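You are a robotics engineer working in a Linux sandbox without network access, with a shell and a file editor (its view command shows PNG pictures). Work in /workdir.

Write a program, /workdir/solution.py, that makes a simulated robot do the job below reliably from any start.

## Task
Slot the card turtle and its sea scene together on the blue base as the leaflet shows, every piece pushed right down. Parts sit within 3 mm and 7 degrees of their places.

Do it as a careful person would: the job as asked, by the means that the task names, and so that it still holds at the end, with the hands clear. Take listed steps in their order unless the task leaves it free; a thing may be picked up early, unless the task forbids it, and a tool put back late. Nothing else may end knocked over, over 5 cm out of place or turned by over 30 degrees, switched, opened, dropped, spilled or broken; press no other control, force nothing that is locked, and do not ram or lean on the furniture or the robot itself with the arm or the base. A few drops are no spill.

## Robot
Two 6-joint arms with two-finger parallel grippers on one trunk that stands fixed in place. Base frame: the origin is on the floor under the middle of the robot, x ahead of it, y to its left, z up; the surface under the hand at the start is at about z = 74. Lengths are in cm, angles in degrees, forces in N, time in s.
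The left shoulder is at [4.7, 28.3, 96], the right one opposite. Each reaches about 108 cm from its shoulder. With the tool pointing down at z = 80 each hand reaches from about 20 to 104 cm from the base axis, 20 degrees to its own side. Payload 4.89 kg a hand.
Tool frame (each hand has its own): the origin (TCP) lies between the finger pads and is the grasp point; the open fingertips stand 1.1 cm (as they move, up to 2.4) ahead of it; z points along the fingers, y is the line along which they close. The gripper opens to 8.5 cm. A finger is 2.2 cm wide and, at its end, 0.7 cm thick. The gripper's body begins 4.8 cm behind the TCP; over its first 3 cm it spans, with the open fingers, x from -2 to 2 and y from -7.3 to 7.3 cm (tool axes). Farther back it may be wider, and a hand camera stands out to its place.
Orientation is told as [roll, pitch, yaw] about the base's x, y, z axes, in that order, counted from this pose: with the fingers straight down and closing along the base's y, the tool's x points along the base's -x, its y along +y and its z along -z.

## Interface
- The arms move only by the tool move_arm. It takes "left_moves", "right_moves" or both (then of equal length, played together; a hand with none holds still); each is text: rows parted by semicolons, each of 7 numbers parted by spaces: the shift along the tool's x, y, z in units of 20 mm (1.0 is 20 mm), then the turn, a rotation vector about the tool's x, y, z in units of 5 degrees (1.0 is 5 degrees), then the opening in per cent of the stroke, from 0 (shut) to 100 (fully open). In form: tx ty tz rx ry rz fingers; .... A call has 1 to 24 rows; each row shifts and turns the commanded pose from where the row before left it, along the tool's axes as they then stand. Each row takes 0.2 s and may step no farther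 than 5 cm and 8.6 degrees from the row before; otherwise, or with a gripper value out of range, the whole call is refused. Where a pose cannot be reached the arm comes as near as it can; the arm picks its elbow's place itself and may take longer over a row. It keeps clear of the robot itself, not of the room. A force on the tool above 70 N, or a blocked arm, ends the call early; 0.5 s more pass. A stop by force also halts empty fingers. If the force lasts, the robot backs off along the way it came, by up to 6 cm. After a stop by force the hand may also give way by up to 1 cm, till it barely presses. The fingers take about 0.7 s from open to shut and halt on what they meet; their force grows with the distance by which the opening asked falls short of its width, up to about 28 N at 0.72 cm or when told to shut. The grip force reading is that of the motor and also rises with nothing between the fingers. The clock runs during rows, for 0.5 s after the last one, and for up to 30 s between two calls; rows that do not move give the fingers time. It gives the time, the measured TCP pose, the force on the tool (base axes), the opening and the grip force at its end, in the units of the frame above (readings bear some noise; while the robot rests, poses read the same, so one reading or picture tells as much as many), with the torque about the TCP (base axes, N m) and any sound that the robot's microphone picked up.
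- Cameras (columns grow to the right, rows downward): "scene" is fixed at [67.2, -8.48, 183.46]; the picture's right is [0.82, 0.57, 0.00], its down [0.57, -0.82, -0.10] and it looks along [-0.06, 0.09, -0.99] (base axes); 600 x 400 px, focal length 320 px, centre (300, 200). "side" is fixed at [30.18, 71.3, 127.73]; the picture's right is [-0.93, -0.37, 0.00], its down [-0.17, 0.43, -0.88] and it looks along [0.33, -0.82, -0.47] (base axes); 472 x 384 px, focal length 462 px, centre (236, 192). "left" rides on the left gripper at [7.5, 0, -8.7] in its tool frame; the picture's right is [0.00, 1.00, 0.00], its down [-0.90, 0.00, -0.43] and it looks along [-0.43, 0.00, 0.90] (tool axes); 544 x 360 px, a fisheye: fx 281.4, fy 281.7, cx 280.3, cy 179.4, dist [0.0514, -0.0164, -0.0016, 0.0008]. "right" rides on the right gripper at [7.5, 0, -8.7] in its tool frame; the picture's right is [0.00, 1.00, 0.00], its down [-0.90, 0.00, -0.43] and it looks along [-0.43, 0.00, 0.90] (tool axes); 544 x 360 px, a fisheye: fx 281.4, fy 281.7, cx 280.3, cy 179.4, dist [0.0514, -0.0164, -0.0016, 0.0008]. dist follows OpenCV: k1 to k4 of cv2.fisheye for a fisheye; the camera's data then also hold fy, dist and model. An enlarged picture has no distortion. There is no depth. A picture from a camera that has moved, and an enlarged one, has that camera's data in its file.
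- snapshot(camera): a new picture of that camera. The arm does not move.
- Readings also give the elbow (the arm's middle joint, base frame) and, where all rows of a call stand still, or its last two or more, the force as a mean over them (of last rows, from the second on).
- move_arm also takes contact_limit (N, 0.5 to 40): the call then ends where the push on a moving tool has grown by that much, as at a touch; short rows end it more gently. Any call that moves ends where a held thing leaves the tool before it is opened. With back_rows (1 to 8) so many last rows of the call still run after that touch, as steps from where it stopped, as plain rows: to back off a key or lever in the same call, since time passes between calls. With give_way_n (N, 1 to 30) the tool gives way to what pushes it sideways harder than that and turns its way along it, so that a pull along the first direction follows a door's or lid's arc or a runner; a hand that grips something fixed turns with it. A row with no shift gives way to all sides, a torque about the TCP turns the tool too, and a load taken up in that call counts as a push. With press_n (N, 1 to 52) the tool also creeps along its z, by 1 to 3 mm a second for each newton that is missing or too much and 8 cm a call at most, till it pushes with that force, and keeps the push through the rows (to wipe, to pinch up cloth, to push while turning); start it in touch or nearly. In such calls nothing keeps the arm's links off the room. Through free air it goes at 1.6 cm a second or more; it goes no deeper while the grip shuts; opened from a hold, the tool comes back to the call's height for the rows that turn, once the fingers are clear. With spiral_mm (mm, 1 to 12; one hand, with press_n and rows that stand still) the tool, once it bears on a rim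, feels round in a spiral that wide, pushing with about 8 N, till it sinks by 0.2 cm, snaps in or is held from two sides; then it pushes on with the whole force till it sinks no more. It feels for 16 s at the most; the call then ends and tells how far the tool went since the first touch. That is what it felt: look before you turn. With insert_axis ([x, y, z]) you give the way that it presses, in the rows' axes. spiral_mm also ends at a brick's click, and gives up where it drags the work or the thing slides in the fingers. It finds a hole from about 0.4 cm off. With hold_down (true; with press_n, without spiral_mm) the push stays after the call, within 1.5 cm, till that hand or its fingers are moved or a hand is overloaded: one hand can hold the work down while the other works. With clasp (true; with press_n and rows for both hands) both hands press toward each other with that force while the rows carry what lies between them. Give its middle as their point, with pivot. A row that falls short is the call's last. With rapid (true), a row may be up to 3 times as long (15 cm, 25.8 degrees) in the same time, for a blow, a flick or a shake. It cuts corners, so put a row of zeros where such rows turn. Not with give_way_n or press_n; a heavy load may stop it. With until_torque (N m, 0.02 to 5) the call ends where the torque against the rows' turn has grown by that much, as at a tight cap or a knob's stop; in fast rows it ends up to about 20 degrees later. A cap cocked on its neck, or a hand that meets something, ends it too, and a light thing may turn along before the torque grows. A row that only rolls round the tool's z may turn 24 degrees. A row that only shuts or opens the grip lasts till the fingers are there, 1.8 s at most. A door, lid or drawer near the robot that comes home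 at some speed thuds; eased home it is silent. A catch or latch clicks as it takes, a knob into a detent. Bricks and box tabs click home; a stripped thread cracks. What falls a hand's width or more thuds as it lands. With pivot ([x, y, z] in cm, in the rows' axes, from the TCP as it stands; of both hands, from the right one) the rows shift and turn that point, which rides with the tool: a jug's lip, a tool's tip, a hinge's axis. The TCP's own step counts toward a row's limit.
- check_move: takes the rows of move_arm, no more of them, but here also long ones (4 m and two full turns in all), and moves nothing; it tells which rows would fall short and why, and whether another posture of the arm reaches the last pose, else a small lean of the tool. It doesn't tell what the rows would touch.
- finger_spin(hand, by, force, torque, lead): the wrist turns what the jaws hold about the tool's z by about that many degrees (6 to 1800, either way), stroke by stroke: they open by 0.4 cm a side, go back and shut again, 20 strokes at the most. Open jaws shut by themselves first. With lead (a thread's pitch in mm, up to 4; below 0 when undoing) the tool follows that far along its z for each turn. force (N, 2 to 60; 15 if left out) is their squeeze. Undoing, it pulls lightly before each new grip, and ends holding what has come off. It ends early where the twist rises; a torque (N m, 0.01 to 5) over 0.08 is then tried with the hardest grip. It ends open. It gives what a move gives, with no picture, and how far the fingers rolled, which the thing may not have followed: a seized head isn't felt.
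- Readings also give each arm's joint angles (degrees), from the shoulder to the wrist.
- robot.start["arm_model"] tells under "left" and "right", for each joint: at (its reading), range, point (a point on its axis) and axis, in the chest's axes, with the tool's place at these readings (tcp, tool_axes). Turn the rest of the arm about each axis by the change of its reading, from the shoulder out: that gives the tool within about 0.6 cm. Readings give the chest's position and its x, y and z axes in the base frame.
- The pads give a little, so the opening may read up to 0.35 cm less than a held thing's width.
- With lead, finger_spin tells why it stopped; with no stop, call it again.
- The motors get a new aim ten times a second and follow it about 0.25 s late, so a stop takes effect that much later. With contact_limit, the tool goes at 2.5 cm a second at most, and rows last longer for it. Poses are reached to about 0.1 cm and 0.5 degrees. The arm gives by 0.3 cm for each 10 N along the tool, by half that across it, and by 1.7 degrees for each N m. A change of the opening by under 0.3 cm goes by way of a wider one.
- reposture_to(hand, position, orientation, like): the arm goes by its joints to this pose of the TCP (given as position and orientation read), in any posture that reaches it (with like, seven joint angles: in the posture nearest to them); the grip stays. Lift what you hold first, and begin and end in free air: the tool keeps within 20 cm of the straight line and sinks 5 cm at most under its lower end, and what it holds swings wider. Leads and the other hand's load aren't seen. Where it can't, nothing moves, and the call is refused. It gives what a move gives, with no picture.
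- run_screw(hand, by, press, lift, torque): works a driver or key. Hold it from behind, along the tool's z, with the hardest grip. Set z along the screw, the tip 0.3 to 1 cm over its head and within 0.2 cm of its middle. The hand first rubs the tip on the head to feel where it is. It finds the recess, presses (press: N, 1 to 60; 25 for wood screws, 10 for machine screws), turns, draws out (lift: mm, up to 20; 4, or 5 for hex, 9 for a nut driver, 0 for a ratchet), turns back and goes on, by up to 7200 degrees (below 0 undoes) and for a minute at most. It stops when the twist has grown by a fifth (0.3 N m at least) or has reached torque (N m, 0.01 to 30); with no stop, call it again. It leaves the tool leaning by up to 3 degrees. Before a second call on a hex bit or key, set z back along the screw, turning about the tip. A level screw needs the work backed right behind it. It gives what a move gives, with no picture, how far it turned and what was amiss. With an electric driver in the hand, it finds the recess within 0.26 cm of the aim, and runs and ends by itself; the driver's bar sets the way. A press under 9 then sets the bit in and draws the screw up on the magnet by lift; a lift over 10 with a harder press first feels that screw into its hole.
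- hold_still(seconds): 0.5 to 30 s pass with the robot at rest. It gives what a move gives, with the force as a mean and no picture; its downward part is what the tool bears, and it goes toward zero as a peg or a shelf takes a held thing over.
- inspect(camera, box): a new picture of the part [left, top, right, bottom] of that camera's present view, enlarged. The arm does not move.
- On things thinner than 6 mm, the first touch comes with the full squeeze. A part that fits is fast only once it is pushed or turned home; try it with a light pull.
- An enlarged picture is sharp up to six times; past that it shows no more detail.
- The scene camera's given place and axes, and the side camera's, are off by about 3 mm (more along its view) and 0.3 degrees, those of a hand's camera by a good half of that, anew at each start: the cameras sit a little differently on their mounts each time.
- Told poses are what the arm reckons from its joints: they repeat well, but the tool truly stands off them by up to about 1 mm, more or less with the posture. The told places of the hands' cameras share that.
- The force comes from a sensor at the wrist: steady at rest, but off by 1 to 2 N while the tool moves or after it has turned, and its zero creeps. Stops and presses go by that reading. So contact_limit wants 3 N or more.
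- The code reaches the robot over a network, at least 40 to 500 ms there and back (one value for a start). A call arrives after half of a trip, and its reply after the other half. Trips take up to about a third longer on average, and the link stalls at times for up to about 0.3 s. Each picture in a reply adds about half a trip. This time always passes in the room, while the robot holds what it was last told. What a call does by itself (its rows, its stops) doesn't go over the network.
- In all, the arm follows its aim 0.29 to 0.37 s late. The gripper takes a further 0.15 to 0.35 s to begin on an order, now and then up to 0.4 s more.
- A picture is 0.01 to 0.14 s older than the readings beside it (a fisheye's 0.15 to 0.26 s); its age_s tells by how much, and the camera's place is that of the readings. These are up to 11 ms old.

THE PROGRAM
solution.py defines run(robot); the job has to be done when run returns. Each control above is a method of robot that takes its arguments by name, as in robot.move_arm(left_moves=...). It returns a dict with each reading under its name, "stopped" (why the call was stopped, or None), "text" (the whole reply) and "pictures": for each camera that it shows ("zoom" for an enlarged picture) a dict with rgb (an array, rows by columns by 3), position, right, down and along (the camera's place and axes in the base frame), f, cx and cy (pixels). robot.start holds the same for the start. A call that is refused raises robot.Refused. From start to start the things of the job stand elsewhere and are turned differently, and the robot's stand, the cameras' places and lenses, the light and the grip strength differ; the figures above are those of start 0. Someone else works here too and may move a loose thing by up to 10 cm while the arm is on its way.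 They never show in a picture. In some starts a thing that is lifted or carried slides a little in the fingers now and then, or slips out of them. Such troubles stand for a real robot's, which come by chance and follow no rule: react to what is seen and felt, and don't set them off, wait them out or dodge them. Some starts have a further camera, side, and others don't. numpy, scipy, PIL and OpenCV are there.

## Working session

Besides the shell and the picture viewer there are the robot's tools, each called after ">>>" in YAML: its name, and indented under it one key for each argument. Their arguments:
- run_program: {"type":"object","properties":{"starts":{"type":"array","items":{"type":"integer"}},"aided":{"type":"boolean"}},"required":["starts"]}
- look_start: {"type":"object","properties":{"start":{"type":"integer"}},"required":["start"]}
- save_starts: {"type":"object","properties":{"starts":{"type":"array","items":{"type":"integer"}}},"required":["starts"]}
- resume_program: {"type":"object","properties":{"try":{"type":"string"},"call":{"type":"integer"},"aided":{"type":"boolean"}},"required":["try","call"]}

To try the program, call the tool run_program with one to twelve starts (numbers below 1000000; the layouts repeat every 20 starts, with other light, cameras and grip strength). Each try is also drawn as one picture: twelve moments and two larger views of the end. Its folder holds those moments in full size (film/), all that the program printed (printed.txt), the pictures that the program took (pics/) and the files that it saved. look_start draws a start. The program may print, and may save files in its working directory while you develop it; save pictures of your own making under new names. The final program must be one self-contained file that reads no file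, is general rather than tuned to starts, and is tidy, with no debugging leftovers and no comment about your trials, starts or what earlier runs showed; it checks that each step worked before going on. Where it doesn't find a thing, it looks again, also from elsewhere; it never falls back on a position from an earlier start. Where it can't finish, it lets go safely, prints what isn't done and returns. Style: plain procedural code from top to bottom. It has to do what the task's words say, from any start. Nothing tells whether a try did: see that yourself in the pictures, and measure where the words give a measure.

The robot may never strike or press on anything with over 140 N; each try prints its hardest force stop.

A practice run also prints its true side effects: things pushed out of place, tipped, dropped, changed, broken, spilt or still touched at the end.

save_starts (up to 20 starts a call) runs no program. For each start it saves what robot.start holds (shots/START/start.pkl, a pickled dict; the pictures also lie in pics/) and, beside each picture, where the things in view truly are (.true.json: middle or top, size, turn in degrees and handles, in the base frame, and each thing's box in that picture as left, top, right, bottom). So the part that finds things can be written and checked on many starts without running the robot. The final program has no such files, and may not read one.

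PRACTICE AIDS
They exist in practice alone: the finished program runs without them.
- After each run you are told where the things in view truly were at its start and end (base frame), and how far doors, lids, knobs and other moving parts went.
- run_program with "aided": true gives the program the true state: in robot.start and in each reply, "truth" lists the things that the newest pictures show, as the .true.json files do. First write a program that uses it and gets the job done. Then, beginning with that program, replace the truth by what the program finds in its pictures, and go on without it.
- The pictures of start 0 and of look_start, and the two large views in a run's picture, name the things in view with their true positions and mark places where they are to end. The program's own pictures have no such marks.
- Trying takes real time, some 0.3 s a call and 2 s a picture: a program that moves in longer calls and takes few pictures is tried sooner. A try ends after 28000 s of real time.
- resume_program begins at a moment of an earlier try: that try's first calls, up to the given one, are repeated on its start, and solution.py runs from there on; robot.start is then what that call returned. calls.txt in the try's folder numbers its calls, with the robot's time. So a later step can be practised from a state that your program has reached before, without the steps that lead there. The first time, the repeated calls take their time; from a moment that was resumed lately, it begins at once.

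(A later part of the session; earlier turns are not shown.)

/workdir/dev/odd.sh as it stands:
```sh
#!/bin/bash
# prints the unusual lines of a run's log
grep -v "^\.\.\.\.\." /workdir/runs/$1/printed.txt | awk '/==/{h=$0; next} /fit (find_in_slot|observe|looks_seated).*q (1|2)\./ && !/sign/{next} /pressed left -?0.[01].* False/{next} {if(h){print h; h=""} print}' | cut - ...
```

>>> run_program:
  starts: [11,14,15,17,18,19,10,6]
  aided: true

```text
start 11: the program ran to its end; ended at 964 s after 517 calls; force stops 0; side effects: none; picture: runs/015_start11/film.png
truly, at the start (base frame, cm): long shell rib middle [75.6, 29.9, 79.2], turned -90.0 degrees; short shell rib middle [64.0, 29.7, 78.9], turned -90.0 degrees; short shell rib middle [64.0, -35.7, 78.9], turned -90.0 degrees; large shell arch middle [69.8, 29.7, 78.7], turned -90.0 degrees; medium shell arch middle [58.2, 30.3, 78.5], turned -90.0 degrees; medium shell arch middle [58.2, -35.3, 78.5], turned -90.0 degrees; small shell arch middle [52.4, 29.3, 78.0], turned -90.0 degrees; small shell arch middle [52.4, -34.9, 78.0], turned -90.0 degrees; turtle head middle [69.8, 18.7, 78.9], turned -90.0 degrees; turtle tail middle [52.4, -26.3, 77.4], turned -90.0 degrees; large flipper middle [58.2, 19.0, 77.6], turned -90.0 degrees; large flipper middle [69.8, -28.5, 77.6], turned -90.0 degrees; small flipper middle [52.4, 20.3, 77.2], turned -90.0 degrees; small flipper middle [58.2, -25.0, 77.2], turned -90.0 degrees; seaweed frond middle [75.6, 16.7, 80.7], turned -90.0 degrees; seaweed frond middle [75.6, -25.3, 80.7], turned -90.0 degrees
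truly, at the end (base frame, cm): long shell rib middle [63.9, -3.1, 79.2], turned -91.0 degrees; short shell rib middle [66.9, -3.1, 78.9], turned -91.0 degrees; short shell rib middle [60.9, -3.0, 78.9], turned -91.0 degrees; large shell arch middle [63.9, -3.0, 79.7], turned 0.0 degrees; medium shell arch middle [63.9, -0.4, 79.5], turned 180.0 degrees; medium shell arch middle [63.9, -5.7, 79.5], turned 0.0 degrees; small shell arch middle [64.0, 2.3, 79.0], turned 180.0 degrees; small shell arch middle [63.8, -8.4, 79.0], turned 0.0 degrees; turtle head middle [64.0, 7.6, 78.9], turned -90.0 degrees; turtle tail middle [63.9, -12.7, 77.4], turned -90.0 degrees; large flipper middle [56.6, 1.5, 77.6], turned -90.0 degrees; large flipper middle [71.2, 1.4, 77.6], turned -90.0 degrees; small flipper middle [56.6, -8.1, 77.2], turned -90.0 degrees; small flipper middle [71.3, -8.2, 77.2], turned -90.0 degrees; seaweed frond middle [74.0, 7.8, 80.7], turned -90.0 degrees; seaweed frond middle [74.0, -13.8, 80.7], turned -90.0 degrees
 thing left the tool; the commanded pose is now the [-0.08 10.06 13.25] 0.0
sign: the right hand stopped in row 8 (right hand): the held thing left the tool; the commanded pose is now the measured one
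 735   stop ['build', 'back_off'] left stopped in row 1 (right hand): the held thing left the tool; the commanded pose is now the [-11.06  -5.65  19.2 ] 8.53
 760   search [16.43 10.85  1.  ] v66 q 0.89 s 0.23 mid [ 6.65 10.1   2.95] at [11.11 10.09  0.43] u[0.49 0.   0.87] n[-0. -1.  0.] []
 790   search [ 6.65 10.1   2.95] v70 q 1.46 s 0.39 mid [ 6.65 10.11  2.98] at [11.09 10.12  0.44] u[ 0.5  -0.    0.87] n[ 0. -1. -0.] []
 790   plan right cost 1.69 width 0.3 depth 3.40 lean 45 tip [ 0.18  8.39 -0.  ] ax [-0.26 -0.97 -0.  ] open 2.0
 808   took [ 0.07  0.03 -0.01 -0.02 -0.03 -0.01] 0.27 [-0.4, 0.5, 0.3]
 831 == seaweed [-10.8  10.1] v73 real 1785
 861 == seaweed [10.8 10.1] v76 real 1853
 892 == coral [  0.4 -10.1] v79 real 1924
 931 == starfish [-10.8 -10.1] v82 real 2025
TIME CAP
............................................................................................................................................................................................................................................................................................................................................................................................................................................................................................................................................................................................................................................................................................................................................................................................................................................................................................................................................................................................................................................................................................................................................................................................................................................................................................................................................................................................................................................................................................................................................................

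start 14: the program ran to its end; ended at 977 s after 560 calls; force stops 0; side effects: none; picture: runs/015_start14/film.png
truly, at the start (base frame, cm): long shell rib middle [80.6, 29.9, 79.2], turned -90.0 degrees; short shell rib middle [69.0, 29.7, 78.9], turned -90.0 degrees; short shell rib middle [69.0, -35.7, 78.9], turned -90.0 degrees; large shell arch middle [74.8, 29.7, 78.7], turned -90.0 degrees; medium shell arch middle [63.2, 30.3, 78.5], turned -90.0 degrees; medium shell arch middle [63.2, -35.3, 78.5], turned -90.0 degrees; small shell arch middle [57.4, 29.3, 78.0], turned -90.0 degrees; small shell arch middle [57.4, -34.9, 78.0], turned -90.0 degrees; turtle head middle [74.8, 18.7, 78.9], turned -90.0 degrees; turtle tail middle [57.4, -26.3, 77.4], turned -90.0 degrees; large flipper middle [63.2, 19.1, 77.6], turned -90.0 degrees; large flipper middle [74.8, -28.4, 77.6], turned -90.0 degrees; small flipper middle [57.4, 20.3, 77.2], turned -90.0 degrees; small flipper middle [63.2, -25.0, 77.2], turned -90.0 degrees; seaweed frond middle [80.6, 16.7, 80.7], turned -90.0 degrees; seaweed frond middle [80.6, -25.3, 80.7], turned -90.0 degrees
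truly, at the end (base frame, cm): long shell rib middle [68.9, -3.0, 79.2], turned -90.0 degrees; short shell rib middle [71.9, -2.9, 78.9], turned -90.0 degrees; short shell rib middle [65.9, -3.0, 78.9], turned -90.0 degrees; large shell arch middle [68.9, -2.9, 79.7], turned 0.0 degrees; medium shell arch middle [68.9, -0.2, 79.5], turned 0.0 degrees; medium shell arch middle [68.9, -5.6, 79.5], turned -180.0 degrees; small shell arch middle [68.9, 2.5, 79.0], turned -180.0 degrees; small shell arch middle [68.9, -8.4, 79.0], turned -180.0 degrees; turtle head middle [68.9, 7.7, 78.9], turned -90.0 degrees; turtle tail middle [68.8, -12.7, 77.4], turned -90.0 degrees; large flipper middle [61.6, 1.5, 77.6], turned -90.0 degrees; large flipper middle [76.1, 1.5, 77.6], turned -90.0 degrees; small flipper middle [61.6, -8.1, 77.2], turned -90.0 degrees; small flipper middle [76.1, -8.1, 77.2], turned -90.0 degrees; seaweed frond middle [79.0, 7.9, 80.7], turned -90.0 degrees; seaweed frond middle [78.9, -13.7, 80.7], turned -90.0 degrees
[-10.8  10.1] v74 real 1570
 758 == seaweed [10.8 10.1] v77 real 1643
 787 == coral [  0.4 -10.1] v80 real 1711
 824 == starfish [-10.8 -10.1] v83 real 1807
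 857 == fish [ 10.6 -10.1] v86 real 1879
 900   fit looks_seated starfish [-0.03 -0.23  0.    0.46  0.    0.19] q 1.25 s 0.30 v90
 912   fit looks_seated fish [ 0.1  -0.29  0.    0.25  0.    1.22] q 1.40 s 0.41 v92
 912   NOT SEATED? fish
 916   fit looks_seated fish [-0.15 -0.4   0.   -1.43  0.    0.08] q 2.06 s 0.91 v93
 916   NOT SEATED? fish
 920   fit looks_seated fish [ 0.02 -0.57  0.   -0.73  0.    1.51] q 1.76 s 0.52 v94
 920   NOT SEATED? fish
 920 == fish [ 10.6 -10.1] v95 real 2002
 934   search [ 10.6 -10.1   1. ] v97 q 1.19 s 0.34 mid [ 10.57 -10.32   1.31] at [ 10.61 -10.36  -0.03] u[ 1.    0.01 -0.  ] n[ 0.01 -1.    0.03] []
 961   search [ 10.57 -10.32   1.31] v101 q 1.87 s 0.49 mid [ 10.55 -10.27   1.28] at [ 10.6  -10.28  -0.06] u[1. 0. 0.] n[ 0.   -1.    0.01] []
All pieces are in place.
real 2100.3803102970123
............................................................................................................................................................................................................................................................................................................................................................................................................................................................................................................................................................................................................................................................................................................................................................................................................................................................................................................................................................................................................................................................................................................................................................................................................................................................................................................................................................................................................................................................................................................................................................

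start 15: the program ran to its end; ended at 1039 s after 534 calls; force stops 0; side effects: none; picture: runs/015_start15/film.png
truly, at the start (base frame, cm): long shell rib middle [75.6, 29.9, 79.2], turned -90.0 degrees; short shell rib middle [64.0, 29.7, 78.9], turned -90.0 degrees; short shell rib middle [64.0, -35.7, 78.9], turned -90.0 degrees; large shell arch middle [69.8, 29.7, 78.7], turned -90.0 degrees; medium shell arch middle [58.2, 30.3, 78.5], turned -90.0 degrees; medium shell arch middle [58.2, -35.3, 78.5], turned -90.0 degrees; small shell arch middle [52.4, 29.3, 78.0], turned -90.0 degrees; small shell arch middle [52.4, -34.9, 78.0], turned -90.0 degrees; turtle head middle [69.8, 18.7, 78.9], turned -90.0 degrees; turtle tail middle [52.4, -26.3, 77.4], turned -90.0 degrees; large flipper middle [58.2, 19.0, 77.6], turned -90.0 degrees; large flipper middle [69.8, -28.5, 77.6], turned -90.0 degrees; small flipper middle [52.4, 20.3, 77.2], turned -90.0 degrees; small flipper middle [58.2, -25.0, 77.2], turned -90.0 degrees; seaweed frond middle [75.6, 16.7, 80.7], turned -90.0 degrees; seaweed frond middle [75.6, -25.3, 80.7], turned -90.0 degrees
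truly, at the end (base frame, cm): long shell rib middle [64.0, -3.0, 79.2], turned -89.0 degrees; short shell rib middle [67.0, -3.0, 78.9], turned -89.0 degrees; short shell rib middle [61.0, -3.0, 78.9], turned -89.0 degrees; large shell arch middle [64.0, -3.0, 79.7], turned 0.0 degrees; medium shell arch middle [64.0, -0.3, 79.5], turned -180.0 degrees; medium shell arch middle [64.1, -5.7, 79.5], turned -180.0 degrees; small shell arch middle [63.9, 2.4, 79.0], turned 0.0 degrees; small shell arch middle [64.1, -8.3, 79.0], turned 0.0 degrees; turtle head middle [64.0, 7.7, 78.9], turned -90.0 degrees; turtle tail middle [64.0, -12.7, 77.4], turned -90.0 degrees; large flipper middle [56.7, 1.4, 77.6], turned -90.0 degrees; large flipper middle [71.3, 1.4, 77.6], turned -90.0 degrees; small flipper middle [56.7, -8.1, 77.2], turned -90.0 degrees; small flipper middle [71.4, -8.1, 77.2], turned -90.0 degrees; seaweed frond middle [74.1, 7.8, 80.7], turned -90.0 degrees; seaweed frond middle [74.4, -13.7, 80.7], turned -90.0 degrees
real 1083
 614 == head [-10.1   0. ] v56 real 1183
 648 == tail [9.6 0. ] v59 real 1258
 683 == large flipper [-4.6  7.3] v62 real 1341
 689   plan right cost 10.71 width 0.3 depth 1.90 lean 45 tip [-0.58  1.29 -0.  ] ax [ 0.71 -0.71 -0.  ] open 1.7
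 709   meet [31.66 -5.14 10.37] lean 37 taker tip [ 2.19  0.11 -0.  ] [ 0.87  0.5  -0.  ]
 729   handed over
 734   meet [-25.97  -3.73  13.31] lean 60 taker tip [-0.5   1.51 -0.  ] [ 0. -1. -0.]
 756   handed over
 768   fit observe large flipper [-0.35  0.06  0.    0.    0.   -0.19] q 2.11 s 1.18 v63
 780 == small flipper [5.  7.3] v65 real 1536
 816   fit looks_seated small flipper [ 0.01  0.12  0.   -0.76  0.    1.6 ] q 0.40 s 0.06 v67
 816   NOT SEATED? small flipper
 825 == large flipper [-4.6 -7.3] v69 real 1635
 860 == small flipper [ 5.  -7.3] v72 real 1707
 896 == sign [ 0.  10.1] v75 real 1788
 933 == seaweed [-10.8  10.1] v78 real 1874
 965 == seaweed [10.8 10.1] v81 real 1934
 999 == coral [  0.4 -10.1] v84 real 2015
TIME CAP
............................................................................................................................................................................................................................................................................................................................................................................................................................................................................................................................................................................................................................................................................................................................................................................................................................................................................................................................................................................................................................................................................................................................................................................................................................................................................................................................................................................................................................................................................................................................................................

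start 17: the program ran to its end; ended at 1046 s after 571 calls; force stops 0; side effects: none; picture: runs/015_start17/film.png
truly, at the start (base frame, cm): long shell rib middle [75.6, 29.9, 79.2], turned -90.0 degrees; short shell rib middle [64.0, 29.7, 78.9], turned -90.0 degrees; short shell rib middle [64.0, -35.7, 78.9], turned -90.0 degrees; large shell arch middle [69.8, 29.7, 78.7], turned -90.0 degrees; medium shell arch middle [58.2, 30.3, 78.5], turned -90.0 degrees; medium shell arch middle [58.2, -35.3, 78.5], turned -90.0 degrees; small shell arch middle [52.4, 29.3, 78.0], turned -90.0 degrees; small shell arch middle [52.4, -34.9, 78.0], turned -90.0 degrees; turtle head middle [69.8, 18.7, 78.9], turned -90.0 degrees; turtle tail middle [52.4, -26.3, 77.4], turned -90.0 degrees; large flipper middle [58.2, 19.1, 77.6], turned -90.0 degrees; large flipper middle [69.8, -28.4, 77.6], turned -90.0 degrees; small flipper middle [52.4, 20.3, 77.2], turned -90.0 degrees; small flipper middle [58.2, -25.0, 77.2], turned -90.0 degrees; seaweed frond middle [75.6, 16.7, 80.7], turned -90.0 degrees; seaweed frond middle [75.6, -25.3, 80.7], turned -90.0 degrees
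truly, at the end (base frame, cm): long shell rib middle [64.0, -3.0, 79.2], turned -90.0 degrees; short shell rib middle [67.0, -3.0, 78.9], turned -90.0 degrees; short shell rib middle [61.0, -3.0, 78.9], turned -90.0 degrees; large shell arch middle [64.1, -2.9, 79.7], turned 0.0 degrees; medium shell arch middle [64.1, -0.2, 79.5], turned 0.0 degrees; medium shell arch middle [64.0, -5.6, 79.5], turned -180.0 degrees; small shell arch middle [64.1, 2.5, 79.0], turned 0.0 degrees; small shell arch middle [64.0, -8.4, 79.0], turned 0.0 degrees; turtle head middle [64.0, 7.7, 78.9], turned -90.0 degrees; turtle tail middle [64.1, -12.7, 77.4], turned -90.0 degrees; large flipper middle [56.7, 1.5, 77.6], turned -90.0 degrees; large flipper middle [71.3, 1.5, 77.6], turned -90.0 degrees; small flipper middle [56.7, -8.1, 77.2], turned -90.0 degrees; small flipper middle [71.3, -8.1, 77.2], turned -90.0 degrees; seaweed frond middle [74.1, 7.9, 80.7], turned -90.0 degrees; seaweed frond middle [74.1, -13.7, 80.7], turned -90.0 degrees
85  0.09] v77 q 2.04 s 1.76 mid [33.42 -1.84  0.13] at [33.39 -0.28  0.13] u[1.   0.02 0.  ] n[ 0. -0. -1.] []
 830   plan right cost 4.14 width 4.0 depth 0.15 lean 0 tip [0.02 1.6  0.21] ax [0. 0. 1.] open 5.4
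coral: the right hand missed it
 868   search [33.42 -1.84  1.  ] v80 q 1.39 s 1.22 mid [24.65 -1.85 -0.03] at [24.92 -0.31 -0.03] u[ 0.98 -0.17 -0.  ] n[-0. -0. -1.] []
 898   search [24.65 -1.85 -0.03] v84 q 1.97 s 1.70 mid [24.68 -1.85  0.13] at [24.96 -0.32  0.13] u[ 0.98 -0.18 -0.  ] n[-0.  0. -1.] []
 898   plan right cost 4.34 width 4.0 depth 0.15 lean 0 tip [0.   3.   0.22] ax [0. 0. 1.] open 5.4
 917   took [-0.01 -0.01 -0.02 -0.1   0.03  0.13] 4.07 [-0.1, 0.3, -0.7]
 919   meet [32.64 -5.96  7.52] lean 45 taker tip [ 0.    1.11 -0.  ] [ 0. -1. -0.]
 941   handed over
 962 == starfish [-10.8 -10.1] v87 real 1931
 994 == fish [ 10.6 -10.1] v90 real 2001
1038   fit looks_seated head [ 0.26 -0.05  0.   -1.24  0.    3.65] q 1.44 s 0.76 v94
1038   NOT SEATED? head
TIME CAP
............................................................................................................................................................................................................................................................................................................................................................................................................................................................................................................................................................................................................................................................................................................................................................................................................................................................................................................................................................................................................................................................................................................................................................................................................................................................................................................................................................................................................................................................................................................................................................

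start 18: the program ran to its end; ended at 1193 s after 581 calls; force stops 0; side effects: none; picture: runs/015_start18/film.png
truly, at the start (base frame, cm): long shell rib middle [75.6, 39.9, 79.2], turned -90.0 degrees; short shell rib middle [64.0, 39.7, 78.9], turned -90.0 degrees; short shell rib middle [64.0, -25.7, 78.9], turned -90.0 degrees; large shell arch middle [69.8, 39.7, 78.7], turned -90.0 degrees; medium shell arch middle [58.2, 40.3, 78.5], turned -90.0 degrees; medium shell arch middle [58.2, -25.3, 78.5], turned -90.0 degrees; small shell arch middle [52.4, 39.3, 78.0], turned -90.0 degrees; small shell arch middle [52.4, -24.9, 78.0], turned -90.0 degrees; turtle head middle [69.8, 28.7, 78.9], turned -90.0 degrees; turtle tail middle [52.4, -16.3, 77.4], turned -90.0 degrees; large flipper middle [58.2, 29.1, 77.6], turned -90.0 degrees; large flipper middle [69.8, -18.4, 77.6], turned -90.0 degrees; small flipper middle [52.4, 30.3, 77.2], turned -90.0 degrees; small flipper middle [58.2, -15.0, 77.2], turned -90.0 degrees; seaweed frond middle [75.6, 26.7, 80.7], turned -90.0 degrees; seaweed frond middle [75.6, -15.3, 80.7], turned -90.0 degrees
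truly, at the end (base frame, cm): long shell rib middle [64.0, 7.0, 79.2], turned -91.0 degrees; short shell rib middle [61.0, 7.0, 78.9], turned -91.0 degrees; short shell rib middle [67.0, 7.0, 78.9], turned -91.0 degrees; large shell arch middle [63.9, 7.0, 79.7], turned 180.0 degrees; medium shell arch middle [64.0, 9.7, 79.5], turned 0.0 degrees; medium shell arch middle [63.9, 4.3, 79.5], turned 0.0 degrees; small shell arch middle [64.0, 12.4, 79.0], turned 0.0 degrees; small shell arch middle [63.9, 1.6, 79.0], turned 0.0 degrees; turtle head middle [64.0, 17.7, 78.9], turned -90.0 degrees; turtle tail middle [52.4, -16.3, 77.4], turned -90.0 degrees; large flipper middle [58.2, 29.1, 77.6], turned -90.0 degrees; large flipper middle [69.8, -18.4, 77.6], turned -90.0 degrees; small flipper middle [52.4, 30.3, 77.2], turned -90.0 degrees; small flipper middle [58.2, -15.0, 77.2], turned -90.0 degrees; seaweed frond middle [75.6, 26.7, 80.7], turned -90.0 degrees; seaweed frond middle [75.6, -15.3, 80.7], turned -90.0 degrees
1.  ] v131 q 1.07 s 0.28 mid [ 1.4  -2.95  2.44] at [ 1.26 -3.11  1.52] u[ 0.99 -0.14  0.  ] n[-0.14 -0.97  0.19] [(array([-0.05, -2.88,  2.68]), 0)]
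1111   search [ 1.4  -2.95  2.44] v135 q 1.11 s 0.23 mid [ 1.24 -3.08  1.83] at [ 0.37 -2.97  1.47] u[-0.18  0.38  0.91] n[ 0.25  0.91 -0.33] [(array([-0.05, -2.88,  2.68]), 0)]
1111   plan None
1111   drag
tail: the fingers cannot get at it
1133   search [ 1.24 -3.08  1.  ] v138 q 1.30 s 0.32 mid [ 1.39 -3.01  1.69] at [ 0.56 -2.92  1.25] u[-0.29  0.32  0.9 ] n[ 0.23  0.94 -0.26] [(array([-0.05, -2.88,  2.68]), 0)]
1160   search [ 1.39 -3.01  1.69] v142 q 1.06 s 0.22 mid [ 1.19 -3.09  1.82] at [ 0.3  -2.99  1.5 ] u[-0.15  0.38  0.91] n[ 0.23  0.91 -0.35] [(array([-0.05, -2.88,  2.68]), 0)]
1160   plan None
1160   drag
tail: the fingers cannot get at it
1182   search [ 1.19 -3.09  1.  ] v145 q 1.19 s 0.29 mid [ 1.39 -3.02  1.83] at [ 0.57 -2.96  1.35] u[-0.34  0.33  0.88] n[ 0.22  0.94 -0.27] [(array([-0.05, -2.88,  2.68]), 0)]
TIME CAP
............................................................................................................................................................................................................................................................................................................................................................................................................................................................................................................................................................................................................................................................................................................................................................................................................................................................................................................................................................................................................................................................................................................................................................................................................................................................................................................................................................................................................................................................................................................................................................

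start 19: the program ran to its end; ended at 895 s after 508 calls; force stops 0; side effects: none; picture: runs/015_start19/film.png
truly, at the start (base frame, cm): long shell rib middle [65.6, 39.9, 79.2], turned -90.0 degrees; short shell rib middle [54.0, 39.7, 78.9], turned -90.0 degrees; short shell rib middle [54.0, -25.7, 78.9], turned -90.0 degrees; large shell arch middle [59.8, 39.7, 78.7], turned -90.0 degrees; medium shell arch middle [48.2, 40.3, 78.5], turned -90.0 degrees; medium shell arch middle [48.2, -25.3, 78.5], turned -90.0 degrees; small shell arch middle [42.4, 39.3, 78.0], turned -90.0 degrees; small shell arch middle [42.4, -24.9, 78.0], turned -90.0 degrees; turtle head middle [59.8, 28.7, 78.9], turned -90.0 degrees; turtle tail middle [42.4, -16.3, 77.4], turned -90.0 degrees; large flipper middle [48.2, 29.0, 77.6], turned -90.0 degrees; large flipper middle [59.8, -18.5, 77.6], turned -90.0 degrees; small flipper middle [42.4, 30.3, 77.2], turned -90.0 degrees; small flipper middle [48.2, -15.0, 77.2], turned -90.0 degrees; seaweed frond middle [65.6, 26.7, 80.7], turned -90.0 degrees; seaweed frond middle [65.6, -15.3, 80.7], turned -90.0 degrees
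truly, at the end (base frame, cm): long shell rib middle [53.9, 7.1, 79.2], turned -90.0 degrees; short shell rib middle [57.0, 7.1, 78.9], turned -90.0 degrees; short shell rib middle [50.9, 7.1, 78.9], turned -90.0 degrees; large shell arch middle [53.9, 7.1, 79.7], turned 180.0 degrees; medium shell arch middle [53.9, 9.8, 79.5], turned 0.0 degrees; medium shell arch middle [53.9, 4.4, 79.5], turned 0.0 degrees; small shell arch middle [53.9, 12.5, 79.0], turned 0.0 degrees; small shell arch middle [53.9, 1.7, 79.0], turned 0.0 degrees; turtle head middle [54.0, 17.7, 78.9], turned -90.0 degrees; turtle tail middle [53.9, -2.7, 77.4], turned -90.0 degrees; large flipper middle [46.7, 11.5, 77.6], turned -90.0 degrees; large flipper middle [61.2, 11.5, 77.6], turned -90.0 degrees; small flipper middle [46.7, 2.0, 77.2], turned -90.0 degrees; small flipper middle [61.2, 1.9, 77.2], turned -90.0 degrees; seaweed frond middle [64.1, 17.9, 80.7], turned -90.0 degrees; seaweed frond middle [64.1, -3.7, 80.7], turned -90.0 degrees
7 0. ] v33 real 603
 348 == small arch [-5.4  0. ] v36 real 700
 394 == small arch [5.4 0. ] v39 real 781
 443 == head [-10.1   0. ] v42 real 881
 475 == tail [9.6 0. ] v45 real 952
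 508 == large flipper [-4.6  7.3] v48 real 1035
 544 == small flipper [5.  7.3] v51 real 1115
 569   fit observe small flipper [-0.06 -0.09  0.    0.    0.   -7.13] q 1.82 s 0.45 v52
 578   fit looks_seated small flipper [ 0.03  0.2   0.   -0.2   0.   -0.01] q 0.00 s 0.00 v53
 578   NOT SEATED? small flipper
 587 == large flipper [-4.6 -7.3] v55 real 1206
 619 == small flipper [ 5.  -7.3] v58 real 1272
 655 == sign [ 0.  10.1] v61 real 1349
 690 == seaweed [-10.8  10.1] v64 real 1422
 721 == seaweed [10.8 10.1] v67 real 1489
 752 == coral [  0.4 -10.1] v70 real 1568
 789 == starfish [-10.8 -10.1] v73 real 1659
 822 == fish [ 10.6 -10.1] v76 real 1733
 879   fit looks_seated tail [-0.   -0.14  0.   -3.94  0.   -1.06] q 1.77 s 0.85 v82
 879   NOT SEATED? tail
All pieces are in place.
real 1867.4765620231628
............................................................................................................................................................................................................................................................................................................................................................................................................................................................................................................................................................................................................................................................................................................................................................................................................................................................................................................................................................................................................................................................................................................................................................................................................................................................................................................................................................................................................................................................................................................................................................

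start 10: the program ran to its end; ended at 981 s after 516 calls; force stops 0; side effects: none; picture: runs/015_start10/film.png
truly, at the start (base frame, cm): long shell rib middle [85.6, 34.9, 79.2], turned -90.0 degrees; short shell rib middle [74.0, 34.7, 78.9], turned -90.0 degrees; short shell rib middle [74.0, -30.7, 78.9], turned -90.0 degrees; large shell arch middle [79.8, 34.7, 78.7], turned -90.0 degrees; medium shell arch middle [68.2, 35.3, 78.5], turned -90.0 degrees; medium shell arch middle [68.2, -30.3, 78.5], turned -90.0 degrees; small shell arch middle [62.4, 34.3, 78.0], turned -90.0 degrees; small shell arch middle [62.4, -29.9, 78.0], turned -90.0 degrees; turtle head middle [79.8, 23.7, 78.9], turned -90.0 degrees; turtle tail middle [62.4, -21.3, 77.4], turned -90.0 degrees; large flipper middle [68.2, 24.1, 77.6], turned -90.0 degrees; large flipper middle [79.8, -23.4, 77.6], turned -90.0 degrees; small flipper middle [62.4, 25.3, 77.2], turned -90.0 degrees; small flipper middle [68.2, -20.0, 77.2], turned -90.0 degrees; seaweed frond middle [85.6, 21.7, 80.7], turned -90.0 degrees; seaweed frond middle [85.6, -20.3, 80.7], turned -90.0 degrees
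truly, at the end (base frame, cm): long shell rib middle [74.0, 2.0, 79.2], turned -90.0 degrees; short shell rib middle [71.0, 2.0, 78.9], turned -90.0 degrees; short shell rib middle [77.0, 2.0, 78.9], turned -90.0 degrees; large shell arch middle [74.0, 2.0, 79.7], turned -180.0 degrees; medium shell arch middle [74.0, 4.7, 79.5], turned -180.0 degrees; medium shell arch middle [74.0, -0.7, 79.5], turned 0.0 degrees; small shell arch middle [74.0, 7.4, 79.0], turned -180.0 degrees; small shell arch middle [74.0, -3.4, 79.0], turned 0.0 degrees; turtle head middle [74.0, 12.7, 78.9], turned -90.0 degrees; turtle tail middle [74.0, -7.7, 77.4], turned -90.0 degrees; large flipper middle [66.7, 6.5, 77.6], turned -90.0 degrees; large flipper middle [81.3, 6.5, 77.6], turned -90.0 degrees; small flipper middle [66.7, -3.1, 77.2], turned -90.0 degrees; small flipper middle [81.3, -3.1, 77.2], turned -89.0 degrees; seaweed frond middle [84.1, 12.9, 80.7], turned -90.0 degrees; seaweed frond middle [84.1, -8.7, 80.7], turned -90.0 degrees
3] v55 real 1251
 668 == small flipper [ 5.  -7.3] v58 real 1313
 705 == sign [ 0.  10.1] v61 real 1385
 743 == seaweed [-10.8  10.1] v64 real 1472
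 775 == seaweed [10.8 10.1] v67 real 1546
 811 == coral [  0.4 -10.1] v70 real 1631
 852 == starfish [-10.8 -10.1] v73 real 1724
 886 == fish [ 10.6 -10.1] v76 real 1792
 934   fit looks_seated large flipper [-0.01 -0.16  0.   -3.8   0.   -0.45] q 1.62 s 0.61 v80
 934   NOT SEATED? large flipper
 934   fit looks_seated starfish [-0.02 -0.15  0.   -2.52  0.    0.38] q 1.34 s 0.40 v80
 947   fit looks_seated tail [ 0.01 -0.12  0.   -7.06  0.   -2.11] q 1.71 s 0.88 v82
 947   NOT SEATED? tail
 947   fit looks_seated small flipper [ 0.11  0.    0.   -3.62  0.   -0.4 ] q 1.74 s 0.79 v82
 947   fit looks_seated small flipper [-0.   -0.16  0.   -5.01  0.   -1.21] q 1.70 s 0.62 v82
 947   NOT SEATED? small flipper
 947   fit looks_seated coral [ 0.01 -0.17  0.   -3.13  0.    0.07] q 1.39 s 0.42 v82
All pieces are in place.
real 1953.2926723957062
............................................................................................................................................................................................................................................................................................................................................................................................................................................................................................................................................................................................................................................................................................................................................................................................................................................................................................................................................................................................................................................................................................................................................................................................................................................................................................................................................................................................................................................................................................................................................................

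start 6: the program ran to its end; ended at 995 s after 547 calls; force stops 0; side effects: none; picture: runs/015_start6/film.png
truly, at the start (base frame, cm): long shell rib middle [65.6, 29.9, 79.2], turned -90.0 degrees; short shell rib middle [54.0, 29.7, 78.9], turned -90.0 degrees; short shell rib middle [54.0, -35.7, 78.9], turned -90.0 degrees; large shell arch middle [59.8, 29.7, 78.7], turned -90.0 degrees; medium shell arch middle [48.2, 30.3, 78.5], turned -90.0 degrees; medium shell arch middle [48.2, -35.3, 78.5], turned -90.0 degrees; small shell arch middle [42.4, 29.3, 78.0], turned -90.0 degrees; small shell arch middle [42.4, -34.9, 78.0], turned -90.0 degrees; turtle head middle [59.8, 18.7, 78.9], turned -90.0 degrees; turtle tail middle [42.4, -26.3, 77.4], turned -90.0 degrees; large flipper middle [48.2, 19.0, 77.6], turned -90.0 degrees; large flipper middle [59.8, -28.5, 77.6], turned -90.0 degrees; small flipper middle [42.4, 20.3, 77.2], turned -90.0 degrees; small flipper middle [48.2, -25.0, 77.2], turned -90.0 degrees; seaweed frond middle [65.6, 16.7, 80.7], turned -90.0 degrees; seaweed frond middle [65.6, -25.3, 80.7], turned -90.0 degrees
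truly, at the end (base frame, cm): long shell rib middle [54.0, -3.0, 79.2], turned -90.0 degrees; short shell rib middle [57.0, -3.0, 78.9], turned -90.0 degrees; short shell rib middle [51.0, -3.0, 78.9], turned -90.0 degrees; large shell arch middle [54.0, -3.0, 79.7], turned 0.0 degrees; medium shell arch middle [54.0, -0.3, 79.5], turned 0.0 degrees; medium shell arch middle [54.0, -5.7, 79.5], turned -180.0 degrees; small shell arch middle [53.9, 2.4, 79.0], turned 0.0 degrees; small shell arch middle [54.0, -8.4, 79.0], turned 0.0 degrees; turtle head middle [53.9, 7.6, 78.9], turned -90.0 degrees; turtle tail middle [54.0, -12.8, 77.4], turned -90.0 degrees; large flipper middle [46.6, 1.4, 77.6], turned -90.0 degrees; large flipper middle [61.2, 1.4, 77.6], turned -90.0 degrees; small flipper middle [46.6, -8.1, 77.2], turned -90.0 degrees; small flipper middle [61.3, -8.1, 77.2], turned -90.0 degrees; seaweed frond middle [64.1, 7.9, 80.7], turned -90.0 degrees; seaweed frond middle [64.1, -13.8, 80.7], turned -90.0 degrees
_seated small flipper [ 0.05  0.19  0.   -0.02  0.    0.09] q 0.08 s 0.01 v63
 718   NOT SEATED? small flipper
 726 == large flipper [-4.6 -7.3] v65 real 1518
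 755   pressed left 0.29 False [-0.03  0.03 -0.28 -0.   -0.4   0.18]
 759 == small flipper [ 5.  -7.3] v68 real 1590
 787   fit observe small flipper [-0.16 -0.03  0.   -0.    0.   -3.62] q 1.89 s 0.67 v69
 798 == sign [ 0.  10.1] v71 real 1680
 802   fit find_in_slot sign [ 0.03  0.   -0.1   3.38  0.13  0.  ] q 1.93 s 1.00 v71
 832 == seaweed [-10.8  10.1] v74 real 1754
 862 == seaweed [10.8 10.1] v77 real 1824
 892 == coral [  0.4 -10.1] v80 real 1894
 920   off ['build', 'insert', 'travel'] right [  0.92 -10.1    6.01] [-0.17 -0.11 -0.78  0.27 -0.29  0.02]
 920   fit observe coral [ 1.28 -2.73  0.   -0.   -0.   18.74] q 1.98 s 1.19 v81
 922   off ['build', 'insert'] right [  1.53 -10.1    8.67] [ 0.33  0.05  0.67 -0.02  0.35  0.02]
 931 == starfish [-10.8 -10.1] v83 real 1986
 962 == fish [ 10.6 -10.1] v86 real 2062
TIME CAP
............................................................................................................................................................................................................................................................................................................................................................................................................................................................................................................................................................................................................................................................................................................................................................................................................................................................................................................................................................................................................................................................................................................................................................................................................................................................................................................................................................................................................................................................................................................................................................
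```

```bash
cd /workdir; for s in 11 14 15 17; do echo "#### $s"; dev/odd.sh 015_start$s 200; done
```

```text
#### 11
  28 left [63.95 -3.05 76.39] [ 0.05  0.01  0.01 -0.16  0.04 -0.09]
  54 right [63.94 -2.89 76.34] [ 0.04  0.02  0.3   0.07  0.03 -0.1 ]
  96 survey missing [] 18
 399 == small arch [5.4 0. ] v39 real 836
 447   pressed left 3.01 False [-0.43 -0.01 -2.96 -0.11 -0.81 -0.04]
 476   stop ['build', 'insert', 'press_home'] right stopped in row 24 (right hand): it sank and bears again, or is held from two sides; the co [5.77 1.55 7.06] 0.32
 476   pressed left -0.04 True [-0.33  0.37  0.07  0.09  0.98 -0.14]
 596 == small flipper [5.  7.3] v53 real 1323
 631   fit looks_seated small flipper [ 0.04  0.18  0.   -0.3   0.    0.13] q 0.04 s 0.01 v55
 631   NOT SEATED? small flipper
 710 == sign [ 0.  10.1] v63 real 1559
 734   stop ['build', 'insert', 'travel'] right stopped in row 8 (right hand): the held thing left the tool; the commanded pose is now the [-0.08 10.06 13.25] 0.0
sign: the right hand stopped in row 8 (right hand): the held thing left the tool; the commanded pose is now the measured one
 735   stop ['build', 'back_off'] left stopped in row 1 (right hand): the held thing left the tool; the commanded pose is now the [-11.06  -5.65  19.2 ] 8.53
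 760   search [16.43 10.85  1.  ] v66 q 0.89 s 0.23 mid [ 6.65 10.1   2.95] at [11.11 10.09  0.43] u[0.49 0.   0.87] n[-0. -1.  0.] []
 790   search [ 6.65 10.1   2.95] v70 q 1.46 s 0.39 mid [ 6.65 10.11  2.98] at [11.09 10.12  0.44] u[ 0.5  -0.    0.87] n[ 0. -1. -0.] []
 790   plan right cost 1.69 width 0.3 depth 3.40 lean 45 tip [ 0.18  8.39 -0.  ] ax [-0.26 -0.97 -0.  ] open 2.0
 808   took [ 0.07  0.03 -0.01 -0.02 -0.03 -0.01] 0.27 [-0.4, 0.5, 0.3]
 931 == starfish [-10.8 -10.1] v82 real 2025
TIME CAP
#### 14
  26 left [68.96 -2.95 76.45] [-0.11  0.07 -0.1  -0.27 -0.    0.04]
  52 right [68.81 -2.97 76.34] [ 0.08 -0.08  0.17  0.23  0.1   0.03]
  92 survey missing [] 18
 523 == small flipper [5.  7.3] v51 real 1135
 558   fit looks_seated small flipper [ 0.03  0.09  0.   -0.19  0.    0.11] q 0.00 s 0.00 v53
 558   NOT SEATED? small flipper
 566   NOT SEATED? small flipper
 570   NOT SEATED? small flipper
 585   search [5.  7.3 1. ] v58 q 1.46 s 0.38 mid [5.21 7.13 0.83] at [ 5.07  7.1  -0.01] u[ 1.   -0.01 -0.01] n[-0.01 -1.    0.04] [(array([5.15, 7.28, 0.86]), 0)]
 611   search [5.21 7.13 0.83] v62 q 2.05 s 0.49 mid [5.19 7.13 0.84] at [5.03 7.12 0.  ] u[ 1.   -0.   -0.02] n[-0.   -1.    0.02] [(array([5.15, 7.28, 0.86]), 0)]
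 649 == small flipper [ 5.  -7.3] v66 real 1376
 680   pressed left 0.95 False [ 0.01  0.08 -0.95 -0.23 -0.08 -0.21]
 682   off ['build', 'insert'] left [ 5.51 -7.22  6.19] [ 0.02 -0.09  0.48  0.2   0.1   0.  ]
 688   stop ['build', 'insert', 'press_home'] left stopped in row 14 (left hand): it sank and bears again, or is held from two sides; the com [ 5.58 -7.32  3.11] 0.32
 688   pressed left -0.05 True [ 0.01 -0.02  0.05  0.57  0.29  0.29]
 857 == fish [ 10.6 -10.1] v86 real 1879
 912   NOT SEATED? fish
 916   NOT SEATED? fish
 920   NOT SEATED? fish
 920 == fish [ 10.6 -10.1] v95 real 2002
 934   search [ 10.6 -10.1   1. ] v97 q 1.19 s 0.34 mid [ 10.57 -10.32   1.31] at [ 10.61 -10.36  -0.03] u[ 1.    0.01 -0.  ] n[ 0.01 -1.    0.03] []
 961   search [ 10.57 -10.32   1.31] v101 q 1.87 s 0.49 mid [ 10.55 -10.27   1.28] at [ 10.6  -10.28  -0.06] u[1. 0. 0.] n[ 0.   -1.    0.01] []
All pieces are in place.
real 2100.3803102970123
#### 15
  28 left [64.01 -3.02 76.44] [-0.01  0.04 -0.13  0.1  -0.15 -0.1 ]
  55 right [64.09 -2.99 76.33] [-0.04  0.02  0.02  0.09 -0.07 -0.07]
  98 survey missing [] 18
 216 == large arch [0. 0.] v27 real 461
 238   stop ['build', 'insert', 'travel'] left stopped in row 2 (left hand): the held thing left the tool; the commanded pose is now the  [-34.1    5.87  14.24] 0.0
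large arch: the left hand stopped in row 2 (left hand): the held thing left the tool; the commanded pose is now the measured one
 264   search [-33.39   5.88   1.  ] v30 q 1.15 s 0.30 mid [-32.65   5.94   2.34] at [-32.65   5.93  -1.06] u[ 1. -0.  0.] n[-0. -1.  0.] [(array([-32.68,   5.73,   2.37]), 0)]
 295   search [-32.65   5.94   2.34] v34 q 1.63 s 0.31 mid [-32.66   5.93   2.36] at [-32.66   5.93  -1.04] u[ 1. -0.  0.] n[-0. -1.  0.] [(array([-32.68,   5.73,   2.37]), 0)]
 388 == medium arch [2.7 0. ] v40 real 751
medium arch: it is not in the right hand
 434   search [31.59 -5.85  1.  ] v43 q 1.20 s 0.32 mid [32.36 -5.88  2.17] at [32.36 -5.99 -1.07] u[ 1.  0. -0.] n[ 0.   -1.    0.03] [(array([32.31, -5.92,  2.17]), 0)]
 464   search [32.36 -5.88  2.17] v47 q 1.67 s 0.35 mid [32.34 -5.82  2.19] at [32.35 -5.84 -1.05] u[ 1. -0.  0.] n[-0.   -1.    0.01] [(array([32.31, -5.92,  2.17]), 0)]
 683 == large flipper [-4.6  7.3] v62 real 1341
 689   plan right cost 10.71 width 0.3 depth 1.90 lean 45 tip [-0.58  1.29 -0.  ] ax [ 0.71 -0.71 -0.  ] open 1.7
 709   meet [31.66 -5.14 10.37] lean 37 taker tip [ 2.19  0.11 -0.  ] [ 0.87  0.5  -0.  ]
 729   handed over
 734   meet [-25.97  -3.73  13.31] lean 60 taker tip [-0.5   1.51 -0.  ] [ 0. -1. -0.]
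 756   handed over
 780 == small flipper [5.  7.3] v65 real 1536
 816   fit looks_seated small flipper [ 0.01  0.12  0.   -0.76  0.    1.6 ] q 0.40 s 0.06 v67
 816   NOT SEATED? small flipper
 999 == coral [  0.4 -10.1] v84 real 2015
TIME CAP
#### 17
  26 left [63.93 -2.85 76.39] [-0.11 -0.01  0.34  0.04 -0.13 -0.18]
  52 right [63.99 -3.03 76.31] [-0.09 -0.01  0.25  0.06 -0.06 -0.05]
  96 survey missing [] 18
 174 == short rib [ 0. -3.] v24 real 371
 200   fit observe short rib [-0.02 -0.43  0.    0.   -0.    0.47] q 0.85 s 0.53 v25
 546 == small flipper [5.  7.3] v51 real 1139
 581   fit looks_seated small flipper [ 0.05  0.17  0.   -0.23  0.    2.16] q 0.10 s 0.01 v53
 581   NOT SEATED? small flipper
 750 == coral [  0.4 -10.1] v70 real 1552
 774   stop ['build', 'insert', 'travel'] right stopped in row 1 (right hand): the held thing left the tool; the commanded pose is now the [33.84 -8.71  6.91] 0.0
coral: the right hand stopped in row 1 (right hand): the held thing left the tool; the commanded pose is now the measured one
 800   search [33.58 -1.44  1.  ] v73 q 1.40 s 1.24 mid [33.38 -1.85  0.09] at [33.34 -0.29  0.09] u[ 1.    0.03 -0.  ] n[ 0. -0. -1.] []
 830   search [33.38 -1.85  0.09] v77 q 2.04 s 1.76 mid [33.42 -1.84  0.13] at [33.39 -0.28  0.13] u[1.   0.02 0.  ] n[ 0. -0. -1.] []
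 830   plan right cost 4.14 width 4.0 depth 0.15 lean 0 tip [0.02 1.6  0.21] ax [0. 0. 1.] open 5.4
coral: the right hand missed it
 868   search [33.42 -1.84  1.  ] v80 q 1.39 s 1.22 mid [24.65 -1.85 -0.03] at [24.92 -0.31 -0.03] u[ 0.98 -0.17 -0.  ] n[-0. -0. -1.] []
 898   search [24.65 -1.85 -0.03] v84 q 1.97 s 1.70 mid [24.68 -1.85  0.13] at [24.96 -0.32  0.13] u[ 0.98 -0.18 -0.  ] n[-0.  0. -1.] []
 898   plan right cost 4.34 width 4.0 depth 0.15 lean 0 tip [0.   3.   0.22] ax [0. 0. 1.] open 5.4
 917   took [-0.01 -0.01 -0.02 -0.1   0.03  0.13] 4.07 [-0.1, 0.3, -0.7]
 919   meet [32.64 -5.96  7.52] lean 45 taker tip [ 0.    1.11 -0.  ] [ 0. -1. -0.]
 941   handed over
 994 == fish [ 10.6 -10.1] v90 real 2001
1038   NOT SEATED? head
TIME CAP
```

```bash
cd /workdir && for s in 19 10 6; do echo "#### $s"; dev/odd.sh 015_start$s 200; done; echo '#### 18'; dev/odd.sh 015_start18 200 | head -50
```

```text
#### 19
  26 left [54.05  7.03 76.39] [-0.01 -0.12 -0.21 -0.    0.17  0.12]
  52 right [53.82  7.09 76.19] [ 0.26  0.1  -0.11 -0.01 -0.   -0.05]
  96 survey missing [] 18
 544 == small flipper [5.  7.3] v51 real 1115
 578   fit looks_seated small flipper [ 0.03  0.2   0.   -0.2   0.   -0.01] q 0.00 s 0.00 v53
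 578   NOT SEATED? small flipper
 822 == fish [ 10.6 -10.1] v76 real 1733
 879   NOT SEATED? tail
All pieces are in place.
real 1867.4765620231628
#### 10
  29 left [73.95  2.01 76.45] [ 0.03  0.01  0.15  0.1   0.01 -0.22]
  57 right [74.07  1.92 76.23] [ 0.07  0.07 -0.13  0.01 -0.09  0.03]
 104 survey missing [] 18
 587 == small flipper [5.  7.3] v51 real 1154
 626   fit looks_seated small flipper [-0.02  0.17  0.   -0.73  0.    0.93] q 0.08 s 0.01 v53
 626   NOT SEATED? small flipper
 886 == fish [ 10.6 -10.1] v76 real 1792
 934   NOT SEATED? large flipper
 947   NOT SEATED? tail
 947   NOT SEATED? small flipper
All pieces are in place.
real 1953.2926723957062
#### 6
  27 left [53.94 -3.05 76.45] [-0.1  -0.05  0.05  0.12  0.01 -0.01]
  53 right [54.04 -2.9  76.33] [ 0.19  0.11  0.04  0.07 -0.01 -0.11]
  95 survey missing [] 18
 261 == medium arch [-2.7  0. ] v30 real 546
 283   stop ['build', 'insert', 'travel'] left stopped in row 9 (left hand): the held thing left the tool; the commanded pose is now the  [-18.86  -3.73  12.38] 0.0
medium arch: the left hand stopped in row 9 (left hand): the held thing left the tool; the commanded pose is now the measured one
 306   search [-26.06  -4.82   1.  ] v33 q 1.31 s 1.10 mid [-29.45  -1.67   0.05] at [-28.4   -4.74   0.05] u[-0.95 -0.32  0.  ] n[ 0. -0. -1.] [(array([-29.4 ,  -1.73,   0.06]), 90)]
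 333   search [-29.45  -1.67   0.05] v37 q 2.03 s 1.76 mid [-29.45  -1.7    0.08] at [-28.41  -4.76   0.08] u[0.95 0.32 0.  ] n[0. 0. 1.] [(array([-29.4 ,  -1.73,   0.06]), 90)]
 333   plan left cost 4.27 width 6.4 depth 0.15 lean 0 tip [-2.14  2.95 -0.66] ax [ 0.  0. -1.] open 7.8
 351   took [ 0.01  0.03  0.1  -0.   -0.   -0.01] 6.35 [-0.8, 0.6, 1.9]
 354   meet [-25.91   5.78   8.88] lean 45 taker tip [ 1.5   3.51 -0.  ] [ 0. -1. -0.]
 380   handed over
 527 == small arch [5.4 0. ] v46 real 1077
 562   pressed left 0.72 False [-0.06  0.06 -0.71  0.49 -0.43 -0.18]
 676 == small flipper [5.  7.3] v59 real 1401
 706   pressed left 0.58 False [ 0.02 -0.05 -0.58 -0.03 -0.29  0.12]
 706   fit observe small flipper [-0.  0.  0. -0. -0.  0.] q 0.00 s 0.00 v61
 714   stop ['build', 'insert', 'press_home'] right stopped in row 10 (right hand): it sank and bears again, or is held from two sides; the co [5.59 7.34 3.13] 0.33
 714   pressed left -0.01 True [-0.02 -0.04  0.01  0.07  0.28  0.12]
 718   fit looks_seated small flipper [ 0.05  0.19  0.   -0.02  0.    0.09] q 0.08 s 0.01 v63
 718   NOT SEATED? small flipper
 726 == large flipper [-4.6 -7.3] v65 real 1518
 755   pressed left 0.29 False [-0.03  0.03 -0.28 -0.   -0.4   0.18]
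 798 == sign [ 0.  10.1] v71 real 1680
 802   fit find_in_slot sign [ 0.03  0.   -0.1   3.38  0.13  0.  ] q 1.93 s 1.00 v71
 892 == coral [  0.4 -10.1] v80 real 1894
 920   off ['build', 'insert', 'travel'] right [  0.92 -10.1    6.01] [-0.17 -0.11 -0.78  0.27 -0.29  0.02]
 922   off ['build', 'insert'] right [  1.53 -10.1    8.67] [ 0.33  0.05  0.67 -0.02  0.35  0.02]
 962 == fish [ 10.6 -10.1] v86 real 2062
TIME CAP
#### 18
  26 left [63.99  7.1  76.38] [ 0.07  0.13 -0.44  0.09  0.22 -0.01]
  52 right [63.88  6.95 76.22] [-0.12  0.01 -0.33  0.1  -0.01 -0.11]
  97 survey missing [] 18
 479 == tail [9.6 0. ] v45 real 1014
 484   fit find_in_slot tail [-0.    0.   -1.   -6.67  0.03  0.  ] q -0.98 s -0.37 v45
 504   search [-36.97   0.15   1.  ] v48 q 0.21 s 0.03 mid [-22.25 -11.8    1.35] at [-21.61 -12.44   1.6 ] u[-0.75 -0.63 -0.2 ] n[ 0.3  -0.06 -0.95] [(array([-23.34, -11.51,   0.99]), 0)]
 524   search [-29   0   1] v51 q 0.00 s 0.00 mid [-42.9 -15.9  10.2] at [-43.02 -15.9    9.26] u[1. 0. 0.] n[ 0. -1. -0.] []
 546   search [0 0 1] v54 q 1.07 s 0.27 mid [ 1.34 -3.13  2.09] at [ 0.49 -3.11  1.67] u[-0.28  0.41  0.87] n[ 0.2   0.91 -0.36] [(array([-0.05, -2.88,  2.68]), 0)]
 573   search [ 1.34 -3.13  2.09] v58 q 0.93 s 0.22 mid [ 1.24 -3.18  2.05] at [ 0.31 -3.15  1.87] u[-0.03  0.46  0.89] n[ 0.11  0.88 -0.45] [(array([-0.05, -2.88,  2.68]), 0)]
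 573   plan None
 573   drag
tail: the fingers cannot get at it
 596   search [ 1.24 -3.18  1.  ] v61 q 0.95 s 0.30 mid [ 1.1  -3.24  2.23] at [ 1.72 -2.9   2.86] u[-0.8   0.52  0.31] n[-0.24 -0.74  0.63] [(array([-0.05, -2.88,  2.68]), 0)]
 622   search [ 1.1  -3.24  2.23] v65 q 1.12 s 0.21 mid [ 1.41 -3.01  1.71] at [ 0.58 -2.88  1.27] u[-0.26  0.36  0.89] n[ 0.29  0.91 -0.29] [(array([-0.05, -2.88,  2.68]), 0)]
 622   plan None
 622   drag
tail: the fingers cannot get at it
 644   search [ 1.41 -3.01  1.  ] v68 q 0.87 s 0.30 mid [ 1.02 -3.24  2.46] at [ 1.85 -2.91  2.78] u[-0.59  0.53  0.61] n[ 0.04 -0.74  0.68] [(array([-0.05, -2.88,  2.68]), 0)]
 671   search [ 1.02 -3.24  2.46] v72 q 1.07 s 0.23 mid [ 1.2  -3.11  1.83] at [ 0.31 -3.    1.51] u[-0.15  0.39  0.91] n[ 0.23  0.91 -0.35] [(array([-0.05, -2.88,  2.68]), 0)]
 671   plan None
 671   drag
tail: the fingers cannot get at it
 694   search [ 1.2  -3.11  1.  ] v75 q 1.41 s 0.31 mid [ 1.44 -2.95  1.66] at [ 0.58 -2.87  1.27] u[-0.25  0.29  0.92] n[ 0.2   0.95 -0.25] [(array([-0.05, -2.88,  2.68]), 0)]
 720   search [ 1.44 -2.95  1.66] v79 q 1.01 s 0.20 mid [ 1.24 -3.02  2.68] at [ 1.26 -3.26  1.76] u[-0.99 -0.04  0.12] n[-0.07  0.96 -0.26] [(array([-0.05, -2.88,  2.68]), 0)]
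 720   plan None
 720   drag
tail: the fingers cannot get at it
 742   search [ 1.24 -3.02  1.  ] v82 q 1.12 s 0.29 mid [ 1.39 -2.96  2.25] at [ 1.25 -3.13  1.33] u[ 0.99 -0.14  0.01] n[-0.14 -0.97  0.2 ] [(array([-0.05, -2.88,  2.68]), 0)]
 769   search [ 1.39 -2.96  2.25] v86 q 0.94 s 0.20 mid [ 1.5  -3.07  2.72] at [ 1.48 -3.31  1.81] u[0.99 0.01 0.11] n[-0.02 -0.97  0.26] [(array([-0.05, -2.88,  2.68]), 0)]
 769   plan None
 769   drag
tail: the fingers cannot get at it
 791   search [ 1.5  -3.07  1.  ] v89 q 1.31 s 0.30 mid [ 1.39 -2.99  1.6 ] at [ 0.56 -2.9   1.15] u[-0.3   0.33  0.9 ] n[ 0.24  0.94 -0.26] [(array([-0.05, -2.88,  2.68]), 0)]
 818   search [ 1.39 -2.99  1.6 ] v93 q 1.08 s 0.21 mid [ 1.38 -3.05  1.82] at [ 0.56 -2.89  1.37] u[-0.24  0.45  0.86] n[ 0.36  0.86 -0.35] [(array([-0.05, -2.88,  2.68]), 0)]
 818   plan None
 818   drag
tail: the fingers cannot get at it
 841   search [ 1.38 -3.05  1.  ] v96 q 1.10 s 0.29 mid [ 1.4  -2.96  2.45] at [ 1.26 -3.13  1.53] u[ 0.99 -0.15  0.01] n[-0.15 -0.97  0.2 ] [(array([-0.05, -2.88,  2.68]), 0)]
 868   search [ 1.4  -2.96  2.45] v100 q 1.05 s 0.23 mid [ 1.15 -3.13  1.84] at [ 0.25 -3.05  1.55] u[-0.14  0.35  0.93] n[ 0.19  0.93 -0.32] [(array([-0.05, -2.88,  2.68]), 0)]
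 868   plan None
 868   drag
tail: the fingers cannot get at it
 890   search [ 1.15 -3.13  1.  ] v103 q 1.11 s 0.30 mid [ 1.39 -2.98  2.28] at [ 1.25 -3.14  1.36] u[ 0.99 -0.16  0.01] n[-0.15 -0.97  0.19] [(array([-0.05, -2.88,  2.68]), 0)]
 916   search [ 1.39 -2.98  2.28] v107 q 0.99 s 0.21 mid [ 1.36 -3.04  2.48] at [ 1.47 -3.31  1.57] u[-0.99 -0.11  0.05] n[-0.12  0.95 -0.29] [(array([-0.05, -2.88,  2.68]), 0)]
 916   plan None
 916   drag
tail: the fingers cannot get at it
 938   search [ 1.36 -3.04  1.  ] v110 q 1.09 s 0.29 mid [ 1.4  -2.97  2.38] at [ 1.26 -3.15  1.46] u[ 0.99 -0.15  0.01] n[-0.15 -0.97  0.21] [(array([-0.05, -2.88,  2.68]), 0)]
 965   search [ 1.4  -2.97  2.38] v114 q 1.01 s 0.21 mid [ 1.22 -3.05  2.66] at [ 1.22 -3.33  1.76] u[-0.99 -0.04  0.14] n[-0.08  0.95 -0.29] [(array([-0.05, -2.88,  2.68]), 0)]
 965   plan None
```

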